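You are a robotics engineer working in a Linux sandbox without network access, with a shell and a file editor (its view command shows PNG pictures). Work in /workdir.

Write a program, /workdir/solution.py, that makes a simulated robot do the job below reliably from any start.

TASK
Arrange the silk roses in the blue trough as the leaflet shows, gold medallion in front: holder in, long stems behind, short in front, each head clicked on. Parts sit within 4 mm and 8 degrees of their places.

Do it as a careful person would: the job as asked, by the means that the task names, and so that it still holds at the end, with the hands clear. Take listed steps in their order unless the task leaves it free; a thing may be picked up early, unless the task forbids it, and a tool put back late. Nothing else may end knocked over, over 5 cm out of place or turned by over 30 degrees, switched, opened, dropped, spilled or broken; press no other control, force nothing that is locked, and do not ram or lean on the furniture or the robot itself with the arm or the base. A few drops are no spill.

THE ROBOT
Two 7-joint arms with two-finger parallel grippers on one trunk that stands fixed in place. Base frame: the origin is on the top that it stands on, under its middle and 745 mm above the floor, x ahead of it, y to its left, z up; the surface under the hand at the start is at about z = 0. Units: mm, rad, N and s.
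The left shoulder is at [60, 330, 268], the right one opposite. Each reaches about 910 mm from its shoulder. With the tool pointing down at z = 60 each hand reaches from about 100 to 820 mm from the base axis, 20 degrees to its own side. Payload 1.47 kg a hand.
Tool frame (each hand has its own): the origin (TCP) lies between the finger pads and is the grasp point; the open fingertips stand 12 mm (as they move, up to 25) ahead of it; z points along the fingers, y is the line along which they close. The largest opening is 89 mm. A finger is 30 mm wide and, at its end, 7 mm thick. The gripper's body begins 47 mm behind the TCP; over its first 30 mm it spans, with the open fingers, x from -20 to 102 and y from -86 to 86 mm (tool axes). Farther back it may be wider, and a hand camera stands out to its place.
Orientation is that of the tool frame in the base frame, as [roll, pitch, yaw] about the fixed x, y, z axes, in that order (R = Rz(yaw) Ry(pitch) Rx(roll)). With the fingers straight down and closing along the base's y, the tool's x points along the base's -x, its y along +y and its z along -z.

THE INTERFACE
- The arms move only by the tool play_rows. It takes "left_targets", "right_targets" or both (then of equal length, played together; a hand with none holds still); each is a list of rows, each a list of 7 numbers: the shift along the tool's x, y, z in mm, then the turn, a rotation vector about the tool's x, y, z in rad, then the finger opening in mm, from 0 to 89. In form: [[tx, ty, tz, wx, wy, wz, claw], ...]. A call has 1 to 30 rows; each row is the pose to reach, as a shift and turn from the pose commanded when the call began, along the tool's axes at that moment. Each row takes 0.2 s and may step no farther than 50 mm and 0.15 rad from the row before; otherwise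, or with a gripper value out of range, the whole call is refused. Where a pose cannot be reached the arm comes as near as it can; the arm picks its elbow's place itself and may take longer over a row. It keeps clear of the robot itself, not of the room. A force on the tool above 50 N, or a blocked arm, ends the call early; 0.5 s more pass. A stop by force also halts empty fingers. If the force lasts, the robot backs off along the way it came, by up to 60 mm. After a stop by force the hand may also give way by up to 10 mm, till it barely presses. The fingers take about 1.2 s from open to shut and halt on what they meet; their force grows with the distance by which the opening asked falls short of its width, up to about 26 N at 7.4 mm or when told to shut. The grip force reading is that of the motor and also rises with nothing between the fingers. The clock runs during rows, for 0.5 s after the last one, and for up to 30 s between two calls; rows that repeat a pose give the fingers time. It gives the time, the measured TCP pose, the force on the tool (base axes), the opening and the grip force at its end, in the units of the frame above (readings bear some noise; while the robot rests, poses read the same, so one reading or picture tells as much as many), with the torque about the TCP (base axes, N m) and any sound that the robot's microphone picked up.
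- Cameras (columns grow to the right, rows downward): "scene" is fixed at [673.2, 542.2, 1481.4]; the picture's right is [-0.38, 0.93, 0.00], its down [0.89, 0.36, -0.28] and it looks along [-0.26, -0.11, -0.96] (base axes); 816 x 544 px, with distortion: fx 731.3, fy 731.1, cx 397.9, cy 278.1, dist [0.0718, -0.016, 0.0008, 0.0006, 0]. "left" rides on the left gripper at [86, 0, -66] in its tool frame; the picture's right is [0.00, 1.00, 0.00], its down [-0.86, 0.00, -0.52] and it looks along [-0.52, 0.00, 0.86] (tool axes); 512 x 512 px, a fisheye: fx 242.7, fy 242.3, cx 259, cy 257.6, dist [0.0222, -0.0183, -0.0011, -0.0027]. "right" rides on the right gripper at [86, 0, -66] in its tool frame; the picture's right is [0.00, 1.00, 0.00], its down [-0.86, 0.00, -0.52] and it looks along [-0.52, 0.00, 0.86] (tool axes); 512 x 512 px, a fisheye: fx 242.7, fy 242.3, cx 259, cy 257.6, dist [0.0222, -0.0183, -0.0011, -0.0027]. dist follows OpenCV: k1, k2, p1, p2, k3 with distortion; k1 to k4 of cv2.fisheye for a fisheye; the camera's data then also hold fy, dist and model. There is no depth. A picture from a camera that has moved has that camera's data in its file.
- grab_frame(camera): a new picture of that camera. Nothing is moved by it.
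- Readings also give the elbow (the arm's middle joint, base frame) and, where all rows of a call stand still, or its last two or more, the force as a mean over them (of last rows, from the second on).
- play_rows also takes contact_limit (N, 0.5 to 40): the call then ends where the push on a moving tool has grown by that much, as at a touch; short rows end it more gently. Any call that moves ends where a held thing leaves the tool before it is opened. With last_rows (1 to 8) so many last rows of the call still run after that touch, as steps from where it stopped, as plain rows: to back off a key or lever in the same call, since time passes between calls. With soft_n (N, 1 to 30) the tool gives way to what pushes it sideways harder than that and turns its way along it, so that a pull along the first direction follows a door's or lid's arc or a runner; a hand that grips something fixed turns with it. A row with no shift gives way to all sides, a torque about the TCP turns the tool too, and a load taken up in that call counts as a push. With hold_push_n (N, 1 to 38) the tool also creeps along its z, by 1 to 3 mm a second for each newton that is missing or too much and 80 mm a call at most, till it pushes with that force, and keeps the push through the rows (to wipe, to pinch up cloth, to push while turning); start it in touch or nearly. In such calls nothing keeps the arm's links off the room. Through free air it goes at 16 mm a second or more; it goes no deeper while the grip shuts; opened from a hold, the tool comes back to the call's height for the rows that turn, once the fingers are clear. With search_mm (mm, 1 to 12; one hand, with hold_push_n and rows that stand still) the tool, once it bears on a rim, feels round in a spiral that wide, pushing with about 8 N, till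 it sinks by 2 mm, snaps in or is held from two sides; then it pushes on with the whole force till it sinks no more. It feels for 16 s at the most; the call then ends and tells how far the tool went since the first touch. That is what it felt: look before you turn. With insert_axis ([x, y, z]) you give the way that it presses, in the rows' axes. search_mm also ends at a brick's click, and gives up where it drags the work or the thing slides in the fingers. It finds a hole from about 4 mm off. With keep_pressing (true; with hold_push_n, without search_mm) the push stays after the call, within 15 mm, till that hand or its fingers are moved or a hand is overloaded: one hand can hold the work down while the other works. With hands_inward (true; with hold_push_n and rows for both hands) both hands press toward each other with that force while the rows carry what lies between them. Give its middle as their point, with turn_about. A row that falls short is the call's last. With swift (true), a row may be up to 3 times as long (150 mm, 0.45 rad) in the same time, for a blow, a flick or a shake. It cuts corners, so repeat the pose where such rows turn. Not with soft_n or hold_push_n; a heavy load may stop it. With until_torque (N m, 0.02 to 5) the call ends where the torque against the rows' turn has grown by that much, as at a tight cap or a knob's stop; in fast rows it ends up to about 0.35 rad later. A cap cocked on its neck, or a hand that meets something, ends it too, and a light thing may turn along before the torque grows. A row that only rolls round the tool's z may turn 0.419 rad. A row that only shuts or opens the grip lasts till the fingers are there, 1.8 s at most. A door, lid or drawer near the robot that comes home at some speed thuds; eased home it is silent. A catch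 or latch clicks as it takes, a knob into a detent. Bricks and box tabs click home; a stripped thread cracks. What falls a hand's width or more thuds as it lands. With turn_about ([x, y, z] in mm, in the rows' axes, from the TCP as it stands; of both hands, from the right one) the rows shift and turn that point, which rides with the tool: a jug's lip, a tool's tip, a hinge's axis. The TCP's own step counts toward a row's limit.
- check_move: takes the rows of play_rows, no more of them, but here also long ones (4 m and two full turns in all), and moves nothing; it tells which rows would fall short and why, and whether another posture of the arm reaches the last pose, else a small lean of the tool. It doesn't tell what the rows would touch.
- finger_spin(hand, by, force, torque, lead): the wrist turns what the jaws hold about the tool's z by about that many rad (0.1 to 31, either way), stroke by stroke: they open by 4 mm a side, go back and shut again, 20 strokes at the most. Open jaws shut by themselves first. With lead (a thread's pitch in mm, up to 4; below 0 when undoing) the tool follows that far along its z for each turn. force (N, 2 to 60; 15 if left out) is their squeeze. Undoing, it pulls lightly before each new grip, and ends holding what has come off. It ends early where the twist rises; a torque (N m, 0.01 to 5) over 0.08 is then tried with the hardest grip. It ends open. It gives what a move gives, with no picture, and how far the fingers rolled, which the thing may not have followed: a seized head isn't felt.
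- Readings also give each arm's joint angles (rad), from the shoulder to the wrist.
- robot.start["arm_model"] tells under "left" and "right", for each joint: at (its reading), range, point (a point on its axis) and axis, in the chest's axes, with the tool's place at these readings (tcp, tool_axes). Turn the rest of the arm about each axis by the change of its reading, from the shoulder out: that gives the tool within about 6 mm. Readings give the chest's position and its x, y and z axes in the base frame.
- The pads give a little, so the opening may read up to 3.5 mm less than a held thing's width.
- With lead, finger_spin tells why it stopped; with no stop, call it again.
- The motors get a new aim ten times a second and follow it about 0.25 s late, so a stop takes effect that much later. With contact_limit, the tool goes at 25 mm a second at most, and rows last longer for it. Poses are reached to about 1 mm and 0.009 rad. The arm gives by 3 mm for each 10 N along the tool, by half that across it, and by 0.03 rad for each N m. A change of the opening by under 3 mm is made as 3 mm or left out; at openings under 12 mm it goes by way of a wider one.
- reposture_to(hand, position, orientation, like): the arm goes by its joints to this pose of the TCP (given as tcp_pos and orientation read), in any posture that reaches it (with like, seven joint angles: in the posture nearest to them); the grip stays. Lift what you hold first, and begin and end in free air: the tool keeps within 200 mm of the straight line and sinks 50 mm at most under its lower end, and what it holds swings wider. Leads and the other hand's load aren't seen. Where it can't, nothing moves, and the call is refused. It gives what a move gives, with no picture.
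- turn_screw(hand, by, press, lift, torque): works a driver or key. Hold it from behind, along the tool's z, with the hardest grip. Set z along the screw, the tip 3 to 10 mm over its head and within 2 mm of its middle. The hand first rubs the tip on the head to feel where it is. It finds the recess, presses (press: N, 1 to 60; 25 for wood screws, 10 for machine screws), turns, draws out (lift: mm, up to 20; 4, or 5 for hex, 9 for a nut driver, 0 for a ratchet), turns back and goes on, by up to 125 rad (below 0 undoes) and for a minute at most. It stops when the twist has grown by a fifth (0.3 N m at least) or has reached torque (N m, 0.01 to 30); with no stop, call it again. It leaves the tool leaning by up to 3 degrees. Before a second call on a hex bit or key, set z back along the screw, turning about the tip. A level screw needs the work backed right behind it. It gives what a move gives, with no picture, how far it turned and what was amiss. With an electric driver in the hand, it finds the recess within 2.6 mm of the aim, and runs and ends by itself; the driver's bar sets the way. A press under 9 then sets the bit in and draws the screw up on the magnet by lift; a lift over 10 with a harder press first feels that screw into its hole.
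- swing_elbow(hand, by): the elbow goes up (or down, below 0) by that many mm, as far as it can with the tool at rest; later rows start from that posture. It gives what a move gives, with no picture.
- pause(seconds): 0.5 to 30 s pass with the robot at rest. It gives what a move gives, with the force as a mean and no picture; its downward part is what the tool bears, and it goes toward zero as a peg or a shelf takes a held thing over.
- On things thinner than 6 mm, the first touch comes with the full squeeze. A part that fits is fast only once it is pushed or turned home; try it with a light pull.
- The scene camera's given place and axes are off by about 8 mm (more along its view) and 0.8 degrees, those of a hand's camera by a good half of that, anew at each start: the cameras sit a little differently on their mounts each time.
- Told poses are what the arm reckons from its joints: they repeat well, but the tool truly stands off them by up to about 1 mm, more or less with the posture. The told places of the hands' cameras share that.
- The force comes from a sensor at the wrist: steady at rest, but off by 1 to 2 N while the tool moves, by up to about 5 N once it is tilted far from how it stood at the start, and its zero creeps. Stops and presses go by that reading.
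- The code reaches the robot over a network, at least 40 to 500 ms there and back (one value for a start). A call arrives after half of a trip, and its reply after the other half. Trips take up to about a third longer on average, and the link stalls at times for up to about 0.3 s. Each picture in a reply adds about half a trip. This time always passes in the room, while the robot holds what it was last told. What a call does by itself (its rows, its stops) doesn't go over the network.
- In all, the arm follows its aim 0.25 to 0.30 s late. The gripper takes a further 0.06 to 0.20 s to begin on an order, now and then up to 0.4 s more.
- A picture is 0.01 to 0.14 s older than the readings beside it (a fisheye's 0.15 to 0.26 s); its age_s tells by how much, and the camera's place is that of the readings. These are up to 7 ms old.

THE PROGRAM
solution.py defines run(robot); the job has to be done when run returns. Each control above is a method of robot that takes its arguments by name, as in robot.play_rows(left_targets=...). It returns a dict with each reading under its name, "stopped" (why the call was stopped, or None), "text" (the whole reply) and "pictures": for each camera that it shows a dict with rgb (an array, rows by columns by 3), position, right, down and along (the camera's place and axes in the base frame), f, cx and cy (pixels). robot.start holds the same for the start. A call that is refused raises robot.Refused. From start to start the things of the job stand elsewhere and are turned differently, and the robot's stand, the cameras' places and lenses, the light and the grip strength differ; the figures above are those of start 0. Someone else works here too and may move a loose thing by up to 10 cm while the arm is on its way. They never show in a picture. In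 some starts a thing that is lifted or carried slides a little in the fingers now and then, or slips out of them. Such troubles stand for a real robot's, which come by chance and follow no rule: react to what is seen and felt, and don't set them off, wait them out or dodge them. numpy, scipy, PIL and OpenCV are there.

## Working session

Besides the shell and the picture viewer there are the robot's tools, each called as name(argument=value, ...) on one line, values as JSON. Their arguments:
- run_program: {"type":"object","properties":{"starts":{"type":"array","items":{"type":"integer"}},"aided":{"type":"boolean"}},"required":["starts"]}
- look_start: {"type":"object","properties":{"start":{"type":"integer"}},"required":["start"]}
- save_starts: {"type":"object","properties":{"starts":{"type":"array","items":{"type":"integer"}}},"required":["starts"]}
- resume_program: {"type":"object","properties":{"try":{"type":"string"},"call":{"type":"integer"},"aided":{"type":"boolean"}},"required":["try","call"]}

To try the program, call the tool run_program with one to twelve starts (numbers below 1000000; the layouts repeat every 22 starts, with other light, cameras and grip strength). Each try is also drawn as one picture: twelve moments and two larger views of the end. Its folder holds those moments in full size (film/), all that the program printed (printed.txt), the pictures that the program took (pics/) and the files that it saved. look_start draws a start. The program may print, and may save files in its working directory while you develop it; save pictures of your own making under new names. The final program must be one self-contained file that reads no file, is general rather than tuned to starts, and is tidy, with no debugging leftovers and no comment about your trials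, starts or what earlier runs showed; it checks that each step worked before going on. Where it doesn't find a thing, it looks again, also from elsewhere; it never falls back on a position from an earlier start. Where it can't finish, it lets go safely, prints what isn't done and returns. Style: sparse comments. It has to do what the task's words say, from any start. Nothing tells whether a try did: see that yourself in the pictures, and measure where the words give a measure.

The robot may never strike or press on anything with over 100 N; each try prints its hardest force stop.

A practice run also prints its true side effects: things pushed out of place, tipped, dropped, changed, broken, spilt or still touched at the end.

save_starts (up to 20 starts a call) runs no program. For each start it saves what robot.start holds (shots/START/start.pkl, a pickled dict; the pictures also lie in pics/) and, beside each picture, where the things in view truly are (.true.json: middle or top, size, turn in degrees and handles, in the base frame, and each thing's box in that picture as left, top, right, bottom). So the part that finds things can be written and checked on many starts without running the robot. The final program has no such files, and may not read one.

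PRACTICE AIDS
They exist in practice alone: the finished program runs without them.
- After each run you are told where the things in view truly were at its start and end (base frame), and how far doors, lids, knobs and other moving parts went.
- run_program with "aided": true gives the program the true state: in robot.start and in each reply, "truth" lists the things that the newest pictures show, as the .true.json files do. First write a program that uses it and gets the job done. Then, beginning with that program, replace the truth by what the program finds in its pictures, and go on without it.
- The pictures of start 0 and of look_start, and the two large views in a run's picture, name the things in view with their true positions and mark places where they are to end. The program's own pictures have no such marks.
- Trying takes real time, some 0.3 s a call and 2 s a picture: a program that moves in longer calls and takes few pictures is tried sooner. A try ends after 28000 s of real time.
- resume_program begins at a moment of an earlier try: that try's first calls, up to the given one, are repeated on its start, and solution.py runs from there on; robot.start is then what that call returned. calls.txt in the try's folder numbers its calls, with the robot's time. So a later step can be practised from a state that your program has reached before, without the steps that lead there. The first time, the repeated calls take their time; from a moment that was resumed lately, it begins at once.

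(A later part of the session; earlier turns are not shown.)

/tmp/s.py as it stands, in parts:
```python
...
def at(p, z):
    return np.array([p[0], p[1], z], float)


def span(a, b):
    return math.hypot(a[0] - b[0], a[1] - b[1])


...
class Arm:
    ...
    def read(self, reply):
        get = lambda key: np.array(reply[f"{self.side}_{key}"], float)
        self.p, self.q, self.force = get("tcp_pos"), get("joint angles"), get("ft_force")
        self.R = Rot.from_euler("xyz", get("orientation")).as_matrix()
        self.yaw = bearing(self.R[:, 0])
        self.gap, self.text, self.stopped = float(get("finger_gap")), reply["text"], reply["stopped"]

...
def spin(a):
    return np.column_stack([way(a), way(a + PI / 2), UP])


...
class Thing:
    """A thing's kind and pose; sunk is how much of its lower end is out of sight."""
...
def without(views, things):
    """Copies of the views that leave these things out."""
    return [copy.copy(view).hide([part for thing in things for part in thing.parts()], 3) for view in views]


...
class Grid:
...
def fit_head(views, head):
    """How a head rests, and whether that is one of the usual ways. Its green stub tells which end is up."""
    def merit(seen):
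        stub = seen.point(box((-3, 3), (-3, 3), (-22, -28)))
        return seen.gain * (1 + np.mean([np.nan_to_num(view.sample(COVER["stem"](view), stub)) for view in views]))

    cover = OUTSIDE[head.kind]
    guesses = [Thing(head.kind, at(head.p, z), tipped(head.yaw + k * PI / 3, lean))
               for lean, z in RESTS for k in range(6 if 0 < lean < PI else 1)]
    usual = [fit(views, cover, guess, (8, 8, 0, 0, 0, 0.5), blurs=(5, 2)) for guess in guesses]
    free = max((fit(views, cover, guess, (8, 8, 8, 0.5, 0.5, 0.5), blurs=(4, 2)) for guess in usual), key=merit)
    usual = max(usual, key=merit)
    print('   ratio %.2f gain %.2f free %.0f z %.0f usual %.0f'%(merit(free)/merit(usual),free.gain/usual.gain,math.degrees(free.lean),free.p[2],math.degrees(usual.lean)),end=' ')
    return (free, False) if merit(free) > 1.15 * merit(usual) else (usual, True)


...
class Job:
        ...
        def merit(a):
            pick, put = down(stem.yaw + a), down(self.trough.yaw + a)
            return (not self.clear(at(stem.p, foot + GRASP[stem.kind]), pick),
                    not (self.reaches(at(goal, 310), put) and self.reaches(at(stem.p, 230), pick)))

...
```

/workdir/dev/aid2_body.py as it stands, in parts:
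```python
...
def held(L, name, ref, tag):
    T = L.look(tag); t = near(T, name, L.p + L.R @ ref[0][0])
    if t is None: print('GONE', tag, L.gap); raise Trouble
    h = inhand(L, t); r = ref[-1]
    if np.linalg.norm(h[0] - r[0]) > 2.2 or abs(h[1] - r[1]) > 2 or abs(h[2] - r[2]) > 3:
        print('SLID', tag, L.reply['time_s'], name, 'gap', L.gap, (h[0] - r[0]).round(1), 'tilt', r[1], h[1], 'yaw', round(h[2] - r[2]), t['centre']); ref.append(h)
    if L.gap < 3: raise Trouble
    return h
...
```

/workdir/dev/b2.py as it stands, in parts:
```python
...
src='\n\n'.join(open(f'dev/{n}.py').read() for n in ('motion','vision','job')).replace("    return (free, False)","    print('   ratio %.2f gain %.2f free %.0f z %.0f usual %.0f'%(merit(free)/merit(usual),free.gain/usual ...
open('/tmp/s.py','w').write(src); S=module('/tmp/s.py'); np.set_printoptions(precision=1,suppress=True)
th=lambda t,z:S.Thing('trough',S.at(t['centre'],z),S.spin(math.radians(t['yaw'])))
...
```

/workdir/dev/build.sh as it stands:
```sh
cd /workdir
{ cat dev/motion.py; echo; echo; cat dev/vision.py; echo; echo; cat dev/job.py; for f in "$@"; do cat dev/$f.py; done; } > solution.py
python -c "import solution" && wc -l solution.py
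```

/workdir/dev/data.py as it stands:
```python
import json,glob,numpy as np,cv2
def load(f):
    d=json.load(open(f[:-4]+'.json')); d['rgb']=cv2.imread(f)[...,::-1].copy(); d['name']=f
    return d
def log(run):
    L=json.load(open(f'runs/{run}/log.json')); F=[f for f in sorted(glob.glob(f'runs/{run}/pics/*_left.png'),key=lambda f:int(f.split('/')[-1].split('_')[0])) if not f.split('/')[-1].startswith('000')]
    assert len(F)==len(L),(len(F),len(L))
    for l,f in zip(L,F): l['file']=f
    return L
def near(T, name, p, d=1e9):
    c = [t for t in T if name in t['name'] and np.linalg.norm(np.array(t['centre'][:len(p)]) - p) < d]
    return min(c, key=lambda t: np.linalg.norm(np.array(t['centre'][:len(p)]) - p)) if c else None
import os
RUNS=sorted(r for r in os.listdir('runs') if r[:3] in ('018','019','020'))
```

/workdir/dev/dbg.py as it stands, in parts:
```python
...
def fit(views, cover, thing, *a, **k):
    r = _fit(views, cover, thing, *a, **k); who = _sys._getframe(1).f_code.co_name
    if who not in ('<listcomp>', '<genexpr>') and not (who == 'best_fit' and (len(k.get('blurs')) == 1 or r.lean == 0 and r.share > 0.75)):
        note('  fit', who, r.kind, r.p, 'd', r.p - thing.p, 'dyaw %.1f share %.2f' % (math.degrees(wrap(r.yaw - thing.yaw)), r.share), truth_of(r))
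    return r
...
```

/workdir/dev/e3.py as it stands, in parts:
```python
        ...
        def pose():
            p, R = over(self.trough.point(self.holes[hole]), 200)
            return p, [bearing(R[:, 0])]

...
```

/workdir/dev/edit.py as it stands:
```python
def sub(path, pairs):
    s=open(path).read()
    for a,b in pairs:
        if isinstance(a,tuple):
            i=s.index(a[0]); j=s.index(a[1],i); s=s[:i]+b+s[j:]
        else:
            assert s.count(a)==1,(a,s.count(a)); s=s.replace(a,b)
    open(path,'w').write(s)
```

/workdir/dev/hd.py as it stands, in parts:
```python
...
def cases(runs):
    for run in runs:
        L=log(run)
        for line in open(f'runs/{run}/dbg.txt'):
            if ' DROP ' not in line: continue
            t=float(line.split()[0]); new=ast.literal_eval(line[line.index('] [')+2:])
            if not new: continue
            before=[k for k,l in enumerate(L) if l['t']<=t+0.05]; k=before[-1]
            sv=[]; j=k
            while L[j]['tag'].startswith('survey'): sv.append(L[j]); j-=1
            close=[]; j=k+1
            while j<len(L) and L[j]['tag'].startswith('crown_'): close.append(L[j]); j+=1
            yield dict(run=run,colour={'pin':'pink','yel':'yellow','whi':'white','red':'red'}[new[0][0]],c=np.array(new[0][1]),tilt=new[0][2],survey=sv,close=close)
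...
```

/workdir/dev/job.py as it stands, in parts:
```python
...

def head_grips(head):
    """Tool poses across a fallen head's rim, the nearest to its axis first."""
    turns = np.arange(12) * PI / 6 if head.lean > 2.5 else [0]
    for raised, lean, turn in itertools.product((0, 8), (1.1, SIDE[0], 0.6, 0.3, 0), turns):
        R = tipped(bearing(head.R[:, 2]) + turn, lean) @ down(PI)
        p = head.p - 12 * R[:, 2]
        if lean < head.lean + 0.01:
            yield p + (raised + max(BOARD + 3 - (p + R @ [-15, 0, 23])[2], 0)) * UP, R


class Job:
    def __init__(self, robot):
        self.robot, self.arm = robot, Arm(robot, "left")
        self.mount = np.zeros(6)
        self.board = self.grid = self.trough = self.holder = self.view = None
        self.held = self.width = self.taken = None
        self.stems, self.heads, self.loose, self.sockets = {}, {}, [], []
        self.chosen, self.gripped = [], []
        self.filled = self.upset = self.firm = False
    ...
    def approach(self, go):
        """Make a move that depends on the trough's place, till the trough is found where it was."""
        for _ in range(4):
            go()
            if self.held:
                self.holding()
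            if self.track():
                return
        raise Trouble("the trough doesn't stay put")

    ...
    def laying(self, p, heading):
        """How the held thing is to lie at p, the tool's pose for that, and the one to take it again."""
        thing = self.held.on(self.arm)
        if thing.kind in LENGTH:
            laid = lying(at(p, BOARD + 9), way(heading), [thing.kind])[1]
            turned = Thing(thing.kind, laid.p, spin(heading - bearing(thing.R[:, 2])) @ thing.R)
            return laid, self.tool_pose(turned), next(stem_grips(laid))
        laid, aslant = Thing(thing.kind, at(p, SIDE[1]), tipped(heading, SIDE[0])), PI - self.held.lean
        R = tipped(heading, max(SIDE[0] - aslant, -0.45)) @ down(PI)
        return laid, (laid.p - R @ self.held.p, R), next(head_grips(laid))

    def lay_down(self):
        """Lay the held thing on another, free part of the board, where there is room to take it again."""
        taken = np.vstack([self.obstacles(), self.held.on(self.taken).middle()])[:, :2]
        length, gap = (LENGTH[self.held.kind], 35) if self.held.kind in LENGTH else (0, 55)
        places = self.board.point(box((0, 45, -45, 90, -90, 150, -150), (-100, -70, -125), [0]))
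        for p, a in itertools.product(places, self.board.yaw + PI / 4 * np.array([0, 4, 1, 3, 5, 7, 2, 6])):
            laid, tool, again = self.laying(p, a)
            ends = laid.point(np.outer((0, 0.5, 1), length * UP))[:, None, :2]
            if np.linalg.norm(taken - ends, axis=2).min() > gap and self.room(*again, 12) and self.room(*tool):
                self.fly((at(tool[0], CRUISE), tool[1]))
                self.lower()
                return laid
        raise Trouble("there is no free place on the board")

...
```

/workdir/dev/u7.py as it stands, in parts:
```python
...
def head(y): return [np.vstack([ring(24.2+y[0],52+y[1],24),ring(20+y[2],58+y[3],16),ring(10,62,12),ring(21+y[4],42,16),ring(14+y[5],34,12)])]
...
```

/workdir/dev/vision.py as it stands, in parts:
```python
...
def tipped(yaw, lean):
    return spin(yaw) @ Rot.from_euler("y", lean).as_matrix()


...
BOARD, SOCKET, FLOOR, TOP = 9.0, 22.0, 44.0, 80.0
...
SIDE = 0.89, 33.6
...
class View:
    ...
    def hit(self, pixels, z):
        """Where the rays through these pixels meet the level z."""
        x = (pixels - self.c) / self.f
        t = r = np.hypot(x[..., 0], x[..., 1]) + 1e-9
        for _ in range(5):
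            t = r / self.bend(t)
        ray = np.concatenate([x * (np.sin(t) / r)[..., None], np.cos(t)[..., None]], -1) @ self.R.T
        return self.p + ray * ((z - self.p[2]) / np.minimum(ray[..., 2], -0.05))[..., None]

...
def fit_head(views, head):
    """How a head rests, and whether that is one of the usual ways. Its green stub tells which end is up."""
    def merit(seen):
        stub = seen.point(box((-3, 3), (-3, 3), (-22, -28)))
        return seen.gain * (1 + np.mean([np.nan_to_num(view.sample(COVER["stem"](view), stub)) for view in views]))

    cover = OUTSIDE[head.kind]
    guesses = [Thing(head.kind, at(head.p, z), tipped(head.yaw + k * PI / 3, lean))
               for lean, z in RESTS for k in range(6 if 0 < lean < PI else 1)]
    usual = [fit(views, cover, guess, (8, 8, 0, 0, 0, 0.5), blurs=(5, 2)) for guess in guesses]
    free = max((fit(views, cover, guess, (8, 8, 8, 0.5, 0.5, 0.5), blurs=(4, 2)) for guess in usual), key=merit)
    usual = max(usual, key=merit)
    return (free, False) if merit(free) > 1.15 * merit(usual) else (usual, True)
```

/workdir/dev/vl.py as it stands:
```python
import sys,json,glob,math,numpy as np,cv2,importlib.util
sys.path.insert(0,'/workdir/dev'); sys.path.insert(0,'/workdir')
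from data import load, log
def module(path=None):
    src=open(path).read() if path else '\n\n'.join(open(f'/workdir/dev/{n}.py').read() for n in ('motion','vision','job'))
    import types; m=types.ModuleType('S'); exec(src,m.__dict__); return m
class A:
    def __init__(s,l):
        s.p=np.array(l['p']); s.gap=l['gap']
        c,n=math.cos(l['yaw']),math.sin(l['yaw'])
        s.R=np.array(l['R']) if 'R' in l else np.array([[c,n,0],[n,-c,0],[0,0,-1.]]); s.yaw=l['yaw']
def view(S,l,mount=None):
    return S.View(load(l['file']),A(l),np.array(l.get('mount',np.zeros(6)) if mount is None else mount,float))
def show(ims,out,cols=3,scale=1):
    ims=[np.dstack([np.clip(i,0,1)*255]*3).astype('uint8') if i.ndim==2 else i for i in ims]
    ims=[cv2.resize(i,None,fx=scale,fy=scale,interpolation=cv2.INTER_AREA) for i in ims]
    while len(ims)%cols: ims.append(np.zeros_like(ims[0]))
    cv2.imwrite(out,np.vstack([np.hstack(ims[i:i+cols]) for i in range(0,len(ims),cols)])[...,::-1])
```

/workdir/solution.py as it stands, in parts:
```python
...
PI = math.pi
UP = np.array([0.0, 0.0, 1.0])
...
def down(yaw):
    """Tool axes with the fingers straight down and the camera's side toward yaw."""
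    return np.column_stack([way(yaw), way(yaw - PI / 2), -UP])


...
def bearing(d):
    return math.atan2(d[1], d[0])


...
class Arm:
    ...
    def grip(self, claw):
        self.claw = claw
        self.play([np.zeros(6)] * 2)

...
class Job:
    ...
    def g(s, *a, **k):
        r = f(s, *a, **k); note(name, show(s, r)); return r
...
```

```bash
cd /workdir; cat > dev/hs.sh <<'EOF'
grep -E "DROP|^ *[0-9.]+ fit_head|TRUE \[\(|TROUBLE|reach_down|lay_down|put_head" runs/$1/dbg.txt | grep -v "52. *\] from.*usual True.*tilt 0.0/0" | tr -s ' ' | sed 's/ q \[.*//; s/from \[[^]]*\]//; s/ yaw [-0-9.]*//; s/usual //' | awk '/put_head/{if(p)print; p=0; next}{p=1; print}' | uniq -f1 | cut -c1-130
EOF
for r in 1005 1013 1018 1137; do echo == $r; sh dev/hs.sh 063_start$r | head -34; done; sed -i "s/if who not in ('<listcomp>', '<genexpr>')/if who not in ('<listcomp>', '<genexpr>', 'fit_head')/" dev/dbg.py
```

```text
== 1005
 87.0 TROUBLE the grip missed (holder)
 504.9 put_head 
 573.6 DROP pink f -0.40 [293.9 574.2 165.9]
 578.5 TROUBLE it slipped out of the fingers (pink)
 597.6 TRUE [('pin', (221.0, 579.0, 30.0), 180)]
 631.8 fit_head pink [220.91 579.26 19.5 ]  True share 0.79 bearing 80 err [-0.09 0.26 0. ] tilt 180.0/180
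 648.9 reach_down [226.09 574.9 39.45] z [-0.43 0.36 -0.83]
 689.5 lay_down pink [432.08 299.43 33.6 ] 86
 726.9 fit_head pink [433.18 316.02 19.5 ]  True share 0.78 bearing 73 err [-0.82 -0.98 0. ] tilt 180.0/180
 745.1 reach_down [436.26 326.26 35.8 ] z [-0.26 -0.85 -0.45]
 774.7 lay_down pink [429.12 254.52 33.6 ] 86
 812.2 fit_head pink [429.78 236.45 33.6 ]  True share 0.97 bearing 88 err [-0.49 -0.7 -0.01] tilt 51.0/51
 829.9 reach_down [430.07 245.77 41.15] z [-0.02 -0.78 -0.63]
 893.0 put_head 
1032.2 DROP red f 0.16 [289.5 468.9 274.9]
1035.5 TROUBLE it slipped out of the fingers (red)
1054.7 TRUE [('red', (312.0, 479.0, 34.0), 145)]
1083.4 fit_head red [305.89 484.57 26.44]  False share 0.80 bearing 139 err [-0.05 0.25 -0.83] tilt 129.9/145
1083.4 TROUBLE there is no room for the hand
1104.0 TRUE [('red', (312.0, 479.0, 34.0), 145)]
1132.7 fit_head red [304.89 485.6 25.43]  False share 0.81 bearing 134 err [-1.06 0.3 -2.74] tilt 123.8/145
1132.7 TROUBLE there is no room for the hand
1153.5 TRUE [('red', (312.0, 479.0, 34.0), 145)]
1182.0 fit_head red [306.03 484.5 26.47]  False share 0.80 bearing 133 err [-0.47 -0.4 -0.8 ] tilt 129.8/145
1182.0 TROUBLE there is no room for the hand
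1202.7 TRUE [('red', (312.0, 479.0, 34.0), 145)]
1287.2 put_head 
1319.1 fit_head red [306.24 484.36 25.79]  False share 0.81 bearing 134 err [-0.3 -0.32 -1.28] tilt 131.3/145
1319.1 TROUBLE there is no room for the hand
1340.2 TRUE [('red', (312.0, 479.0, 34.0), 145)]
1369.0 fit_head red [305.42 484.62 25.65]  False share 0.81 bearing 136 err [-0.76 -0.07 -1.72] tilt 129.1/145
1369.0 TROUBLE there is no room for the hand
1390.3 TRUE [('red', (312.0, 479.0, 34.0), 145)]
1420.4 fit_head red [306.49 484.18 26.38]  False share 0.82 bearing 135 err [-0.23 -0.04 -0.19] tilt 135.0/145
== 1013
 476.6 DROP pink f -0.64 [417.4 443. 101.7]
 481.9 TROUBLE it slipped out of the fingers (pink)
 570.6 put_head 
 856.1 DROP red f -0.07 [297.6 447. 257.2]
 860.0 TROUBLE it slipped out of the fingers (red)
 891.1 TRUE [('red', (233.0, 483.0, 30.0), 180)]
 932.4 fit_head red [232.9 482.89 19.5 ]  True share 0.79 bearing 90 err [-0.1 -0.11 0. ] tilt 180.0/180
 961.9 reach_down [232.87 489.66 39.45] z [ 0. -0.56 -0.83]
 993.0 lay_down red [447.88 259.53 33.6 ] 86
1030.6 fit_head red [449.42 277.63 19.5 ]  True share 0.78 bearing 84 err [ 0.42 -0.37 0. ] tilt 180.0/180
1049.3 reach_down [450.5 288.27 35.8 ] z [-0.09 -0.89 -0.45]
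1079.9 lay_down red [444.92 214.62 33.6 ] 86
1117.6 fit_head red [444.79 195.49 33.6 ]  True share 0.95 bearing 82 err [-0.28 -1.6 -0.01] tilt 51.0/51
1135.7 reach_down [446. 204.73 41.15] z [-0.1 -0.77 -0.63]
1178.2 put_head 
1242.7 DROP white f 0.13 [304.7 568.2 274.2]
1246.0 TROUBLE it slipped out of the fingers (white)
1264.2 TRUE [('whi', (245.0, 569.0, 30.0), 180)]
1297.6 fit_head white [245.21 569.88 19.5 ]  True share 0.83 bearing 127 err [0.21 0.88 0. ] tilt 180.0/180
1321.3 reach_down [255.05 565.71 35.8 ] z [-0.82 0.35 -0.45]
1353.1 lay_down white [447.88 259.53 33.6 ] 86
1390.8 fit_head white [447.91 251.86 33.6 ]  True share 0.89 bearing 93 err [ 0.32 0.71 -5.01] tilt 51.0/74
1407.3 reach_down [447.72 255.4 45.06] z [ 0.02 -0.3 -0.96]
1434.9 lay_down white [475.79 302.78 33.6 ] 86
1473.3 fit_head white [474.61 293.57 33.6 ]  True share 0.97 bearing 90 err [ 0.64 -0.59 -0.01] tilt 51.0/51
1491.3 reach_down [474.58 302.89 41.15] z [ 0. -0.78 -0.63]
1647.8 put_head 
== 1018
 535.8 DROP pink f -0.56 [291. 596.6 124.9]
 541.1 TROUBLE it slipped out of the fingers (pink)
 634.8 put_head 
 691.0 DROP white f -0.47 [411.6 594.4 147.4]
 696.1 TROUBLE it slipped out of the fingers (white)
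 788.9 put_head 
 846.9 DROP red f 0.29 [294.1 465.8 274.1]
 850.2 TROUBLE it slipped out of the fingers (red)
 869.8 TRUE [('red', (226.0, 835.0, 18.0), 51)]
 869.8 TROUBLE none is seen
 891.4 TRUE [('red', (226.0, 835.0, 18.0), 51)]
 891.4 TROUBLE none is seen
 920.2 TRUE [('red', (226.0, 835.0, 18.0), 51)]
 920.2 TROUBLE none is seen
 934.4 TRUE [('red', (226.0, 835.0, 18.0), 51)]
1006.0 put_head 
1025.9 TRUE [('red', (226.0, 835.0, 18.0), 51)]
1025.9 TROUBLE none is seen
1041.3 TRUE [('red', (226.0, 835.0, 18.0), 51)]
1041.3 TROUBLE none is seen
1058.6 TRUE [('red', (226.0, 835.0, 18.0), 51)]
1058.6 TROUBLE none is seen
1078.8 TRUE [('red', (226.0, 835.0, 18.0), 51)]
1078.8 TROUBLE none is seen
== 1137
 484.8 DROP yellow f -0.17 [418.5 649.1 227.1]
 489.0 TROUBLE it slipped out of the fingers (yellow)
 505.1 TRUE [('yel', (468.0, 601.0, 30.0), 180)]
 538.2 fit_head yellow [467.51 601.59 19.5 ]  True share 0.79 bearing 96 err [-0.49 0.59 0. ] tilt 180.0/180
 565.8 reach_down [464.62 599.52 38.41] z [ 0.24 0.17 -0.96]
 593.3 lay_down yellow [439.78 315.33 33.6 ] 86
 630.4 fit_head yellow [441.37 325.63 19.5 ]  True share 0.80 bearing 88 err [-0.63 0.63 0. ] tilt 180.0/180
 648.5 reach_down [441.73 336.31 35.8 ] z [-0.03 -0.89 -0.45]
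 678.2 lay_down yellow [436.82 270.42 33.6 ] 86
 715.2 fit_head yellow [435.68 267.32 33.27]  False share 0.92 bearing 86 err [-0.12 -1.1 0.19] tilt 84.1/85
 733.0 reach_down [436.49 277.98 38.72] z [-0.07 -0.89 -0.45]
 766.5 lay_down yellow [409.85 317.3 33.6 ] -94
 803.0 fit_head yellow [409.22 309.84 33.6 ]  True share 0.93 bearing -95 err [-0.1 -0.03 -0.01] tilt 51.0/52
 822.5 reach_down [408.93 306.3 45.06] z [ 0.02 0.29 -0.96]
 852.6 lay_down yellow [464.73 313.68 33.6 ] 86
 852.6 TROUBLE the head can't be taken along its axis
 879.5 TRUE [('yel', (464.0, 305.0, 27.0), 52)]
 912.5 fit_head yellow [463.55 312.9 33.6 ]  True share 0.94 bearing 88 err [-0.75 -0.25 -0.01] tilt 51.0/52
 940.5 reach_down [463.89 322.22 41.15] z [-0.03 -0.78 -0.63]
 998.6 put_head 
1057.9 DROP pink f -0.12 [295.1 573.6 243.1]
1062.2 TROUBLE it slipped out of the fingers (pink)
1155.2 put_head 
1370.2 DROP white f -0.16 [298. 656.9 233.7]
1374.2 TROUBLE it slipped out of the fingers (white)
1468.8 put_head 
```

```bash
cd /workdir; cat > dev/b3.py <<'EOF'
from vl import *
import re, multiprocessing as mp
src='\n\n'.join(open(f'dev/{n}.py').read() for n in ('motion','vision','job')).replace("    return (free, False)","    global INFO; INFO=(merit(free)/merit(usual),free,usual)\n    return (free, False)")
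open('/tmp/s.py','w').write(src); S=module('/tmp/s.py'); np.set_printoptions(precision=1,suppress=True)
th=lambda t,z:S.Thing('trough',S.at(t['centre'],z),S.spin(math.radians(t['yaw'])))
C=[]
for run in sorted(d.split('/')[1] for p in sys.argv[1:] for d in glob.glob(f'runs/{p}_*')):
    L=log(run)
    for line in open(f'runs/{run}/dbg.txt'):
        m=re.match(r'\s*([\d.]+) fit_head (\w+) \[(.*?)\] from \[(.*?)\]',line)
        if m:
            t=float(m[1]); V=[l for l in L if l['t']<=t+0.06 and l['tag'].startswith('inspect')][-3:]
            C.append((run,t,m[2],np.array(m[4].split(),float),V))
def do(c):
    run,t,kind,p,V=c
    T=[u for l in V for u in l['truth']]
    heads={tuple(u['centre']):u for u in T if 'silk' in u['name']}
    me=min(heads.values(),key=lambda u:S.span(u['centre'],p)+abs(u['centre'][2]-35)*.3)
    others=[S.Thing('red',np.array(u['centre'])+[0,0,10]) for u in heads.values() if np.linalg.norm(np.array(u['centre'])-me['centre'])>5]+[th(u,0) for u in T if 'trough' in u['name']][:1]
    h,u=S.fit_head(S.without([view(S,l) for l in V],others),S.Thing(kind,p))
    r,f,us=S.INFO
    return me['tilt'],'%s %4d %-6s true %3d z%d | usual %3.0f | ratio %.2f free %3.0f z %.1f ang %2.0f -> %s'%(run[-4:],t,kind,me['tilt'],me['centre'][2],math.degrees(us.lean),r,math.degrees(f.lean),f.p[2],math.degrees(math.acos(min(1,f.R[:,2]@us.R[:,2]))),u)
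with mp.Pool(4) as P:
    R=sorted(P.map(do,C))
for k,(a,s) in enumerate(R):
    if a>0 or k%3==0: print(s)
EOF
nproc; OMP_NUM_THREADS=1 python dev/b3.py 063
```

```text
2
1001  943 pink   true   0 z42 | usual   0 | ratio 1.00 free   1 z 52.6 ang  1 -> True
1001 1543 white  true   0 z42 | usual   0 | ratio 1.01 free  18 z 55.4 ang 18 -> True
1005 1237 white  true   0 z42 | usual   0 | ratio 1.06 free  17 z 56.4 ang 17 -> True
1008  728 pink   true   0 z42 | usual   0 | ratio 1.00 free   1 z 52.8 ang  1 -> True
1008 1271 white  true   0 z42 | usual   0 | ratio 1.00 free  18 z 55.7 ang 18 -> True
1013  681 pink   true   0 z42 | usual   0 | ratio 1.00 free   1 z 52.6 ang  1 -> True
1013 1216 white  true   0 z42 | usual   0 | ratio 1.01 free  18 z 56.9 ang 18 -> True
1018  747 white  true   0 z42 | usual   0 | ratio 1.04 free  20 z 58.0 ang 20 -> True
1137 1034 pink   true   0 z42 | usual   0 | ratio 1.00 free   1 z 52.2 ang  1 -> True
1137 1264 red    true   0 z42 | usual   0 | ratio 1.00 free   2 z 51.5 ang  2 -> True
1005  812 pink   true  51 z27 | usual  51 | ratio 0.99 free  50 z 33.2 ang  1 -> True
1008  987 red    true  51 z27 | usual  51 | ratio 0.99 free  54 z 33.5 ang  3 -> True
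1008 1970 white  true  51 z27 | usual  51 | ratio 0.82 free  23 z 43.5 ang 74 -> True
1013 1117 red    true  51 z27 | usual  51 | ratio 0.99 free  51 z 33.4 ang  0 -> True
1013 1473 white  true  51 z27 | usual  51 | ratio 0.93 free  32 z 60.9 ang 74 -> True
1001 1325 white  true  52 z27 | usual  51 | ratio 0.78 free  27 z 42.2 ang 72 -> True
1001 1758 white  true  52 z27 | usual  51 | ratio 0.78 free  26 z 43.3 ang 75 -> True
1008 1086 red    true  52 z27 | usual  51 | ratio 1.05 free  57 z 33.5 ang  6 -> True
1008 1172 red    true  52 z27 | usual  51 | ratio 1.07 free  58 z 33.7 ang  7 -> True
1137  803 yellow true  52 z27 | usual  51 | ratio 1.01 free  51 z 33.0 ang  2 -> True
1137  912 yellow true  52 z27 | usual  51 | ratio 1.01 free  49 z 32.0 ang  2 -> True
1001 1657 white  true  74 z31 | usual  51 | ratio 1.26 free  70 z 38.3 ang 19 -> False
1013 1390 white  true  74 z32 | usual  51 | ratio 1.13 free  87 z 39.7 ang 37 -> True
1008 1457 white  true  75 z32 | usual  51 | ratio 1.05 free  90 z 40.1 ang 39 -> True
1001 1234 white  true  85 z32 | usual  51 | ratio 1.52 free  89 z 39.7 ang 39 -> False
1137  715 yellow true  85 z32 | usual  51 | ratio 1.52 free  83 z 33.2 ang 32 -> False
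1005 1083 red    true 145 z34 | usual  51 | ratio 1.62 free 134 z 26.3 ang 83 -> False
1005 1132 red    true 145 z34 | usual  51 | ratio 1.62 free 122 z 24.9 ang 72 -> False
1005 1182 red    true 145 z34 | usual  51 | ratio 1.66 free 132 z 26.6 ang 81 -> False
1005 1319 red    true 145 z34 | usual  51 | ratio 1.62 free 134 z 26.1 ang 83 -> False
1005 1369 red    true 145 z34 | usual  51 | ratio 1.76 free 131 z 25.5 ang 80 -> False
1005 1420 red    true 145 z34 | usual  51 | ratio 1.67 free 133 z 26.3 ang 82 -> False
1005 1468 red    true 145 z34 | usual  51 | ratio 1.73 free 133 z 26.4 ang 82 -> False
1001 1126 white  true 180 z30 | usual 180 | ratio 1.05 free 176 z 25.0 ang  4 -> True
1005  631 pink   true 180 z30 | usual 180 | ratio 1.02 free 177 z 21.3 ang  3 -> True
1005  726 pink   true 180 z30 | usual 180 | ratio 1.01 free 178 z 20.9 ang  2 -> True
1008 1357 white  true 180 z30 | usual 180 | ratio 1.01 free 174 z 24.6 ang  6 -> True
1013  932 red    true 180 z30 | usual 180 | ratio 1.03 free 180 z 21.8 ang  0 -> True
1013 1030 red    true 180 z30 | usual 180 | ratio 1.03 free 179 z 21.0 ang  1 -> True
1013 1297 white  true 180 z30 | usual 180 | ratio 1.05 free 175 z 24.0 ang  5 -> True
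1137  538 yellow true 180 z30 | usual 180 | ratio 0.95 free 171 z 21.5 ang  9 -> True
1137  630 yellow true 180 z30 | usual 180 | ratio 1.00 free 178 z 19.6 ang  2 -> True
```

```bash
cd /workdir/dev; python - <<'EOF'
from edit import sub
sub('job.py', [
(("def head_grips(head):", "class Job:"), '''def head_grips(head):
    """Tool poses across a fallen head's rim; those that close in its plane and point along its axis come first."""
    axis, poses = head.R[:, 2], []
    for lean, turn in itertools.product((1.1, SIDE[0], 0.6, 0.3, 0), np.arange(12) * PI / 6):
        R = tipped(bearing(axis) + turn, lean) @ down(PI)
        p = head.p - 12 * R[:, 2]
        p[2] += max(BOARD + 3 - (p + R @ [-15, 0, 23])[2], 0)
        if abs(axis @ R[:, 1]) < 0.45:
            poses += [(p, R), (p + 8 * UP, R)]
    return sorted(poses, key=lambda pose: 5 * abs(axis @ pose[1][:, 1]) + axis @ pose[1][:, 2])


'''),
(("        laid, aslant = Thing(", "    def lay_down(self):"), '''        laid, aslant = Thing(thing.kind, at(p, SIDE[1]), tipped(heading, SIDE[0])), math.atan2(*-self.held.R[::2, 2])
        turn, lean = (0, SIDE[0] - aslant) if aslant > -0.45 else (PI, -SIDE[0] - aslant)
        R = tipped(heading + turn, np.clip(lean, -0.45, 1.1)) @ down(PI)
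        return laid, (laid.p - R @ self.held.p, R), head_grips(laid)[0]

'''),
("        for _ in range(4):\n            self.arm.grip(66)", "        for _ in range(5):\n            self.arm.grip(66)"),
])
sub('vision.py', [
('''    return (free, False) if merit(free) > 1.15 * merit(usual) else (usual, True)''',
'''    askew = usual.lean > 0 and free.R[:, 2] @ usual.R[:, 2] < 0.97
    return (free, False) if merit(free) > (1 if askew else 1.15) * merit(usual) else (usual, True)'''),
])
EOF
cd ..; sh dev/build.sh dbg hdrop; awk 'length>120' dev/job.py dev/vision.py
python - <<'EOF'
import solution as S, numpy as np
for lean in (0.89,1.3,2.3,np.pi):
    h=S.Thing('red',[400,300,33],S.tipped(1,lean)); g=S.head_grips(h)
    print(lean,len(g),[(np.round(R[:,2],2).tolist()) for p,R in g[:6:2]])
    for p,R in g[:20:4]:
        a=np.arctan2(*-(R.T@h.R)[::2,2]); turn,l=(0,.89-a) if a>-.45 else (np.pi,-.89-a)
        R2=S.tipped(turn,np.clip(l,-.45,1.1))@S.down(np.pi); print('   ',round(a,2),np.round(R2@R.T@h.R[:,2],2))
EOF
```

```text
1505 solution.py
0.89 60 [[-0.42, -0.65, -0.63], [-0.48, -0.75, -0.45], [-0.31, -0.48, -0.83]]
    -0.0 [ 0.78 -0.    0.63]
    0.29 [ 0.78 -0.    0.63]
    0.89 [ 0.78 -0.    0.63]
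    -1.19 [ 0.78 -0.    0.63]
    -1.78 [ 0.78 -0.    0.63]
1.3 20 [[-0.48, -0.75, -0.45], [-0.42, -0.65, -0.63], [-0.31, -0.48, -0.83]]
    0.2 [0.78 0.   0.63]
    0.7 [ 0.78 -0.    0.63]
    1.3 [ 0.78 -0.    0.63]
    -1.6 [ 0.78 -0.    0.63]
    -2.19 [ 0.89 -0.    0.46]
2.3 60 [[-0.48, -0.75, -0.45], [-0.42, -0.65, -0.63], [-0.31, -0.48, -0.83]]
    1.2 [ 0.78 -0.    0.63]
    1.7 [ 0.95 -0.    0.32]
    2.3 [ 0.96 -0.   -0.28]
    -2.6 [ 1.   -0.    0.07]
    -2.9 [ 0.97  0.   -0.23]
3.141592653589793 120 [[-0.04, -0.89, -0.45], [-0.48, -0.75, -0.45], [0.79, 0.41, -0.45]]
    2.04 [ 1.   -0.   -0.02]
    2.04 [ 1.   -0.   -0.02]
    2.04 [ 1.   -0.   -0.02]
    2.04 [ 1.   -0.   -0.02]
    2.04 [ 1.    0.   -0.02]
```

run_program(starts=[1005,1008,1010,1002,1015,1021], aided=true)

```text
start 1005: the program ran to its end; ended at 2517 s after 1429 calls; force stops 0; side effects: none; picture: runs/064_start1005/film.png
truly, at the start (base frame, mm): blue flower trough middle [287.0, 340.0, 47.0], turned -102.0 degrees; green stem holder middle [439.0, 309.0, 43.0], turned 87.0 degrees; long rose stem middle [251.0, -11.0, 73.0], turned 177.0 degrees; long rose stem middle [255.0, 64.0, 73.0], turned 177.0 degrees; long rose stem middle [259.0, 138.0, 73.0], turned 177.0 degrees; short rose stem middle [381.0, -19.0, 56.0], turned 177.0 degrees; short rose stem middle [385.0, 56.0, 56.0], turned 177.0 degrees; short rose stem middle [389.0, 131.0, 56.0], turned 177.0 degrees; white silk rose middle [414.0, 567.0, 42.0], turned 87.0 degrees; red silk rose middle [289.0, 492.0, 42.0], turned 87.0 degrees; white silk rose middle [299.0, 656.0, 42.0], turned 87.0 degrees; pink silk rose middle [409.0, 486.0, 42.0], turned 87.0 degrees; yellow silk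 rose middle [419.0, 649.0, 42.0], turned 87.0 degrees; pink silk rose middle [294.0, 574.0, 42.0], turned 87.0 degrees; brown work board middle [339.0, 314.0, 16.0], turned 87.0 degrees
truly, at the end (base frame, mm): blue flower trough middle [286.0, 341.0, 47.0], turned -102.0 degrees; green stem holder middle [285.0, 343.0, 70.0], turned 78.0 degrees; long rose stem middle [326.0, 402.0, 108.0], turned -105.0 degrees; long rose stem middle [298.0, 272.0, 108.0], turned -115.0 degrees; long rose stem middle [312.0, 337.0, 108.0], turned -104.0 degrees; short rose stem middle [272.0, 413.0, 91.0], turned -102.0 degrees; short rose stem middle [244.0, 284.0, 91.0], turned -105.0 degrees; short rose stem middle [257.0, 349.0, 91.0], turned -104.0 degrees; white silk rose middle [326.0, 402.0, 185.0], turned -104.0 degrees; red silk rose middle [312.0, 337.0, 185.0], turned -40.0 degrees; white silk rose middle [298.0, 273.0, 185.0], turned 152.0 degrees; pink silk rose middle [272.0, 413.0, 150.0], turned -102.0 degrees; yellow silk rose middle [257.0, 349.0, 150.0], turned -103.0 degrees; pink silk rose middle [244.0, 284.0, 150.0], turned 30.0 degrees; brown work board middle [339.0, 314.0, 16.0], turned 87.0 degrees; rose leaflet middle [32.0, 667.0, 133.0], turned 91.0 degrees
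pink head: it slipped out of the fingers (pink)
pink head: none is seen
pink head: none is seen
red head: it slipped out of the fingers (red)
white head: it slipped out of the fingers (white)
white head: the head doesn't click on

start 1008: the program ran to its end; ended at 1514 s after 755 calls; force stops 0; side effects: none; picture: runs/064_start1008/film.png
truly, at the start (base frame, mm): blue flower trough middle [351.0, 300.0, 47.0], turned 90.0 degrees; green stem holder middle [496.0, 300.0, 43.0], turned 90.0 degrees; long rose stem middle [327.0, -30.0, 73.0], turned -180.0 degrees; long rose stem middle [327.0, 45.0, 73.0], turned -180.0 degrees; long rose stem middle [327.0, 120.0, 73.0], turned -180.0 degrees; short rose stem middle [440.0, -48.0, 56.0], turned -15.0 degrees; short rose stem middle [457.0, 45.0, 56.0], turned -180.0 degrees; short rose stem middle [457.0, 120.0, 56.0], turned -180.0 degrees; white silk rose middle [456.0, 557.0, 42.0], turned 90.0 degrees; red silk rose middle [336.0, 475.0, 42.0], turned 90.0 degrees; white silk rose middle [336.0, 639.0, 42.0], turned 90.0 degrees; pink silk rose middle [456.0, 475.0, 42.0], turned 90.0 degrees; yellow silk rose middle [456.0, 639.0, 42.0], turned 90.0 degrees; pink silk rose middle [336.0, 557.0, 42.0], turned 90.0 degrees; brown work board middle [396.0, 300.0, 16.0], turned 90.0 degrees
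truly, at the end (base frame, mm): blue flower trough middle [351.0, 300.0, 47.0], turned 90.0 degrees; green stem holder middle [352.0, 300.0, 70.0], turned 89.0 degrees; long rose stem middle [323.0, 234.0, 108.0], turned 90.0 degrees; long rose stem middle [326.0, 366.0, 108.0], turned 91.0 degrees; long rose stem middle [324.0, 301.0, 108.0], turned 90.0 degrees; short rose stem middle [380.0, 234.0, 91.0], turned 90.0 degrees; short rose stem middle [382.0, 365.0, 91.0], turned 90.0 degrees; white silk rose middle [323.0, 234.0, 185.0], turned 90.0 degrees; red silk rose middle [324.0, 301.0, 185.0], turned -75.0 degrees; white silk rose middle [325.0, 366.0, 185.0], turned 73.0 degrees; pink silk rose middle [380.0, 234.0, 150.0], turned 89.0 degrees; yellow silk rose middle [380.0, 299.0, 150.0], turned 89.0 degrees; pink silk rose middle [382.0, 365.0, 150.0], turned 90.0 degrees; brown work board middle [396.0, 300.0, 16.0], turned 90.0 degrees
pink head: it slipped out of the fingers (pink)
red head: it slipped out of the fingers (red)

start 1010: the program ran to its end; ended at 1886 s after 939 calls; force stops 0; side effects: none; picture: runs/064_start1010/film.png
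truly, at the start (base frame, mm): blue flower trough middle [388.0, 239.0, 47.0], turned 46.0 degrees; green stem holder middle [492.0, 138.0, 43.0], turned 46.0 degrees; long rose stem middle [140.0, 21.0, 73.0], turned 136.0 degrees; long rose stem middle [192.0, 74.0, 73.0], turned 136.0 degrees; long rose stem middle [245.0, 128.0, 73.0], turned 136.0 degrees; short rose stem middle [233.0, -70.0, 56.0], turned 136.0 degrees; short rose stem middle [285.0, -17.0, 56.0], turned 136.0 degrees; short rose stem middle [338.0, 37.0, 56.0], turned 136.0 degrees; white silk rose middle [643.0, 349.0, 42.0], turned 46.0 degrees; red silk rose middle [500.0, 375.0, 42.0], turned 46.0 degrees; white silk rose middle [615.0, 492.0, 42.0], turned 46.0 degrees; pink silk rose middle [586.0, 291.0, 42.0], turned 46.0 degrees; yellow silk rose middle [701.0, 408.0, 42.0], turned 46.0 degrees; pink silk rose middle [558.0, 433.0, 42.0], turned 46.0 degrees; rose leaflet middle [334.0, 631.0, 133.0], turned 56.0 degrees; brown work board middle [421.0, 208.0, 16.0], turned 46.0 degrees
truly, at the end (base frame, mm): blue flower trough middle [388.0, 239.0, 47.0], turned 46.0 degrees; green stem holder middle [388.0, 241.0, 70.0], turned 45.0 degrees; long rose stem middle [322.0, 213.0, 108.0], turned 44.0 degrees; long rose stem middle [415.0, 307.0, 108.0], turned 45.0 degrees; long rose stem middle [368.0, 261.0, 108.0], turned 47.0 degrees; short rose stem middle [362.0, 175.0, 91.0], turned 46.0 degrees; short rose stem middle [454.0, 268.0, 91.0], turned 45.0 degrees; short rose stem middle [408.0, 221.0, 91.0], turned 42.0 degrees; white silk rose middle [415.0, 307.0, 185.0], turned -180.0 degrees; red silk rose middle [368.0, 261.0, 185.0], turned 91.0 degrees; white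 silk rose middle [322.0, 214.0, 185.0], turned 58.0 degrees; pink silk rose middle [362.0, 175.0, 150.0], turned 45.0 degrees; yellow silk rose middle [408.0, 221.0, 150.0], turned 42.0 degrees; pink silk rose middle [454.0, 268.0, 150.0], turned 30.0 degrees; brown work board middle [421.0, 208.0, 16.0], turned 46.0 degrees
pink head: it slipped out of the fingers (pink)
white head: it slipped out of the fingers (white)
red head: it slipped out of the fingers (red)

start 1002: the program ran to its end; ended at 2075 s after 842 calls; force stops 0; side effects: none; picture: runs/064_start1002/film.png
truly, at the start (base frame, mm): blue flower trough middle [305.0, 280.0, 47.0], turned 90.0 degrees; green stem holder middle [450.0, 279.0, 43.0], turned 90.0 degrees; long rose stem middle [278.0, -50.0, 73.0], turned 180.0 degrees; long rose stem middle [279.0, 25.0, 73.0], turned 180.0 degrees; long rose stem middle [279.0, 100.0, 73.0], turned 180.0 degrees; short rose stem middle [408.0, -51.0, 56.0], turned 180.0 degrees; short rose stem middle [409.0, 24.0, 56.0], turned 180.0 degrees; short rose stem middle [409.0, 99.0, 56.0], turned 180.0 degrees; white silk rose middle [412.0, 536.0, 42.0], turned 90.0 degrees; red silk rose middle [291.0, 455.0, 42.0], turned 90.0 degrees; white silk rose middle [292.0, 619.0, 42.0], turned 90.0 degrees; pink silk rose middle [411.0, 454.0, 42.0], turned 90.0 degrees; yellow silk rose middle [412.0, 618.0, 42.0], turned 90.0 degrees; pink silk rose middle [292.0, 537.0, 42.0], turned 90.0 degrees; brown work board middle [350.0, 279.0, 16.0], turned 90.0 degrees; rose leaflet middle [59.0, 650.0, 133.0], turned 88.0 degrees
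truly, at the end (base frame, mm): blue flower trough middle [305.0, 280.0, 47.0], turned 90.0 degrees; green stem holder middle [303.0, 281.0, 70.0], turned 90.0 degrees; long rose stem middle [276.0, 215.0, 108.0], turned 90.0 degrees; long rose stem middle [275.0, 347.0, 108.0], turned 90.0 degrees; long rose stem middle [275.0, 281.0, 108.0], turned 91.0 degrees; short rose stem middle [331.0, 214.0, 91.0], turned 91.0 degrees; short rose stem middle [331.0, 347.0, 91.0], turned 91.0 degrees; short rose stem middle [331.0, 280.0, 91.0], turned 91.0 degrees; white silk rose middle [276.0, 215.0, 185.0], turned 89.0 degrees; red silk rose middle [275.0, 281.0, 185.0], turned 20.0 degrees; white silk rose middle [275.0, 347.0, 185.0], turned -45.0 degrees; pink silk rose middle [331.0, 214.0, 150.0], turned 90.0 degrees; yellow silk rose middle [331.0, 280.0, 150.0], turned 89.0 degrees; pink silk rose middle [331.0, 347.0, 150.0], turned 74.0 degrees; brown work board middle [350.0, 279.0, 16.0], turned 90.0 degrees
pink head: it slipped out of the fingers (pink)
red head: it slipped out of the fingers (red)
white head: it slipped out of the fingers (white)

start 1015: the program ran to its end; ended at 1464 s after 849 calls; force stops 0; side effects: none; picture: runs/064_start1015/film.png
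truly, at the start (base frame, mm): blue flower trough middle [307.0, 272.0, 47.0], turned 89.0 degrees; green stem holder middle [452.0, 270.0, 43.0], turned 89.0 degrees; long rose stem middle [278.0, -58.0, 73.0], turned 179.0 degrees; long rose stem middle [279.0, 17.0, 73.0], turned 179.0 degrees; long rose stem middle [280.0, 92.0, 73.0], turned 179.0 degrees; short rose stem middle [408.0, -59.0, 56.0], turned 179.0 degrees; short rose stem middle [409.0, 16.0, 56.0], turned 179.0 degrees; short rose stem middle [410.0, 91.0, 56.0], turned 179.0 degrees; white silk rose middle [414.0, 528.0, 42.0], turned 89.0 degrees; red silk rose middle [293.0, 447.0, 42.0], turned 89.0 degrees; white silk rose middle [295.0, 611.0, 42.0], turned 89.0 degrees; pink silk rose middle [413.0, 446.0, 42.0], turned 89.0 degrees; yellow silk rose middle [415.0, 610.0, 42.0], turned 89.0 degrees; pink silk rose middle [294.0, 529.0, 42.0], turned 89.0 degrees; brown work board middle [352.0, 271.0, 16.0], turned 89.0 degrees
truly, at the end (base frame, mm): blue flower trough middle [307.0, 272.0, 47.0], turned 89.0 degrees; green stem holder middle [306.0, 272.0, 70.0], turned 90.0 degrees; long rose stem middle [279.0, 206.0, 108.0], turned 89.0 degrees; long rose stem middle [278.0, 337.0, 108.0], turned 90.0 degrees; long rose stem middle [278.0, 272.0, 108.0], turned 90.0 degrees; short rose stem middle [334.0, 206.0, 91.0], turned 91.0 degrees; short rose stem middle [335.0, 338.0, 91.0], turned 89.0 degrees; short rose stem middle [335.0, 271.0, 91.0], turned 89.0 degrees; white silk rose middle [278.0, 337.0, 185.0], turned 93.0 degrees; red silk rose middle [278.0, 272.0, 185.0], turned 93.0 degrees; white silk rose middle [279.0, 206.0, 185.0], turned 101.0 degrees; pink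 silk rose middle [334.0, 206.0, 150.0], turned 91.0 degrees; yellow silk rose middle [335.0, 271.0, 150.0], turned 91.0 degrees; pink silk rose middle [335.0, 338.0, 150.0], turned 90.0 degrees; brown work board middle [352.0, 271.0, 16.0], turned 89.0 degrees
white head: it slipped out of the fingers (white)
red head: it slipped out of the fingers (red)
white head: it slipped out of the fingers (white)

start 1021: the program ran to its end; ended at 1578 s after 702 calls; force stops 0; side effects: none; picture: runs/064_start1021/film.png
truly, at the start (base frame, mm): blue flower trough middle [303.0, 331.0, 47.0], turned 87.0 degrees; green stem holder middle [448.0, 323.0, 43.0], turned 87.0 degrees; long rose stem middle [260.0, 2.0, 73.0], turned 177.0 degrees; long rose stem middle [264.0, 77.0, 73.0], turned 177.0 degrees; long rose stem middle [268.0, 152.0, 73.0], turned 177.0 degrees; short rose stem middle [370.0, -22.0, 56.0], turned -40.0 degrees; short rose stem middle [394.0, 70.0, 56.0], turned 177.0 degrees; short rose stem middle [396.0, 161.0, 56.0], turned 15.0 degrees; white silk rose middle [422.0, 581.0, 42.0], turned 87.0 degrees; red silk rose middle [298.0, 506.0, 42.0], turned 87.0 degrees; white silk rose middle [307.0, 670.0, 42.0], turned 87.0 degrees; pink silk rose middle [418.0, 500.0, 42.0], turned 87.0 degrees; yellow silk rose middle [427.0, 663.0, 42.0], turned 87.0 degrees; pink silk rose middle [303.0, 588.0, 42.0], turned 87.0 degrees; brown work board middle [348.0, 328.0, 16.0], turned 87.0 degrees
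truly, at the end (base frame, mm): blue flower trough middle [303.0, 331.0, 47.0], turned 87.0 degrees; green stem holder middle [302.0, 331.0, 70.0], turned 87.0 degrees; long rose stem middle [271.0, 267.0, 108.0], turned 86.0 degrees; long rose stem middle [277.0, 399.0, 108.0], turned 86.0 degrees; long rose stem middle [273.0, 333.0, 108.0], turned 86.0 degrees; short rose stem middle [326.0, 264.0, 91.0], turned 88.0 degrees; white silk rose middle [271.0, 267.0, 185.0], turned 41.0 degrees; red silk rose middle [273.0, 333.0, 185.0], turned 87.0 degrees; white silk rose middle [277.0, 399.0, 185.0], turned 74.0 degrees; pink silk rose middle [326.0, 264.0, 150.0], turned 88.0 degrees; yellow silk rose middle [329.0, 330.0, 150.0], turned 87.0 degrees; pink silk rose middle [334.0, 396.0, 150.0], turned 88.0 degrees; brown work board middle [348.0, 328.0, 16.0], turned 87.0 degrees
yellow head: it slipped out of the fingers (yellow)
white head: it slipped out of the fingers (white)
red head: it slipped out of the fingers (red)
```

```bash
cd /workdir; sh dev/hs.sh 064_start1005; for r in 1008 1010 1002 1015 1021; do echo == $r; awk '/ take (pink|red|white|yellow)/{t=$1; n=0; g=$0} / aim /{n++} / put_head/{printf "%d(%ds) ", n-1, $1-t}' runs/064_start$r/dbg.txt; echo; done
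```

```text
 527.6 DROP pink f -0.40 [293.2 573.8 166.8]
 532.8 TROUBLE it slipped out of the fingers (pink)
 550.3 TRUE [('pin', (250.0, 521.0, 30.0), 180)]
 550.3 TROUBLE none is seen
 564.2 TRUE [('pin', (250.0, 521.0, 30.0), 180)]
 564.2 TROUBLE none is seen
 579.6 TRUE [('pin', (250.0, 521.0, 30.0), 180)]
 612.8 fit_head pink [249.7 520. 19.5]  True share 0.79 bearing 83 err [-0.3 -1. 0. ] tilt 180.0/180
 640.1 reach_down [246.85 522.11 38.41] z [ 0.24 -0.18 -0.96]
 668.4 lay_down pink [432.08 299.43 33.6 ] 86
 705.9 fit_head pink [431.64 309.03 19.5 ]  True share 0.79 bearing 88 err [-0.36 -0.97 0. ] tilt 180.0/180
 724.2 reach_down [431.34 298.34 35.8 ] z [ 0.03 0.89 -0.45]
 754.0 lay_down pink [399.19 256.49 33.6 ] -94
 789.9 fit_head pink [398.41 256.96 34.87]  False share 0.93 bearing -93 err [-1. -0.67 1.31] tilt 81.5/85
 811.0 reach_down [397.8 246.28 40.31] z [ 0.05 0.89 -0.45]
 843.9 lay_down pink [457.03 297.78 33.6 ] 86
 882.5 fit_head pink [455.87 296.45 33.6 ]  True share 0.96 bearing 87 err [-0.62 -0.69 -0.01] tilt 51.0/52
 900.1 reach_down [456.43 305.76 41.15] z [-0.05 -0.78 -0.63]
 958.6 put_head 
1099.8 DROP red f 0.16 [289.3 467.9 274.9]
1103.1 TROUBLE it slipped out of the fingers (red)
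1119.9 TRUE [('red', (361.0, 476.0, 27.0), 51)]
1150.2 fit_head red [362.85 482.82 33.6 ]  True share 0.94 bearing 73 err [-0.53 -0.99 -0.01] tilt 51.0/51
1178.8 reach_down [365.58 491.73 49.15] z [-0.23 -0.74 -0.63]
1224.1 put_head 
1286.8 DROP white f 0.47 [293.2 507.4 274.7]
1290.0 TROUBLE it slipped out of the fingers (white)
1309.6 TRUE [('whi', (322.0, 582.0, 32.0), 170)]
1343.3 fit_head white [321.22 580.99 19.5 ]  True share 0.82 bearing 102 err [-0.78 -1.01 -2. ] tilt 180.0/170
1368.8 reach_down [331.41 577.73 35.8 ] z [-0.85 0.27 -0.45]
1399.4 lay_down white [432.08 299.43 33.6 ] 86
1437.0 fit_head white [433.45 287.48 39.62]  False share 0.94 bearing 81 err [-0.19 1.11 7.34] tilt 88.5/76
1455.0 reach_down [435.12 298.04 45.06] z [-0.14 -0.88 -0.45]
1481.0 lay_down white [435.04 344.33 33.6 ] 86
1519.4 fit_head white [434.07 352.49 33.6 ]  True share 0.97 bearing 88 err [-1.26 -0.66 -0.01] tilt 51.0/51
1535.9 reach_down [434.07 352.49 45.6 ] z [ 0. 0. -1.]
1565.5 lay_down white [402.15 301.4 33.6 ] -94
1595.9 fit_head white [401.04 301.14 33.6 ]  True share 0.92 bearing -102 err [-0.33 1.13 -0.01] tilt 51.0/52
1617.4 reach_down [403.99 292.29 41.15] z [-0.25 0.74 -0.63]
1975.6 TROUBLE the head doesn't click on
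2031.6 TRUE [('whi', (403.0, 303.0, 27.0), 51)]
2060.0 fit_head white [396.64 307.85 33.6 ]  True share 0.96 bearing 144 err [ 0.23 0.05 -0.01] tilt 51.0/51
2086.6 reach_down [402.11 303.86 43.5 ] z [-0.46 0.33 -0.83]
2114.4 lay_down white [457.03 297.78 33.6 ] 86
2149.1 fit_head white [453.44 299.25 33.6 ]  True share 0.96 bearing 93 err [-0.13 0.1 -0.01] tilt 51.0/52
2167.2 reach_down [452.95 308.56 41.15] z [ 0.04 -0.78 -0.63]
2398.8 put_head 
== 1008
0(21s) 0(21s) 0(19s) 0(22s) 0(37s) 6(69s) 
== 1010
0(28s) 0(55s) 5(55s) 0(32s) 0(35s) 2(41s) 
== 1002
0(27s) 0(28s) 5(84s) 0(28s) 0(42s) 0(44s) 
== 1015
1(28s) 0(22s) 0(19s) 23(149s) 4(37s) 0(21s) 
== 1021
0(27s) 0(27s) 0(27s) 4(66s) 0(22s) 0(42s) 
```

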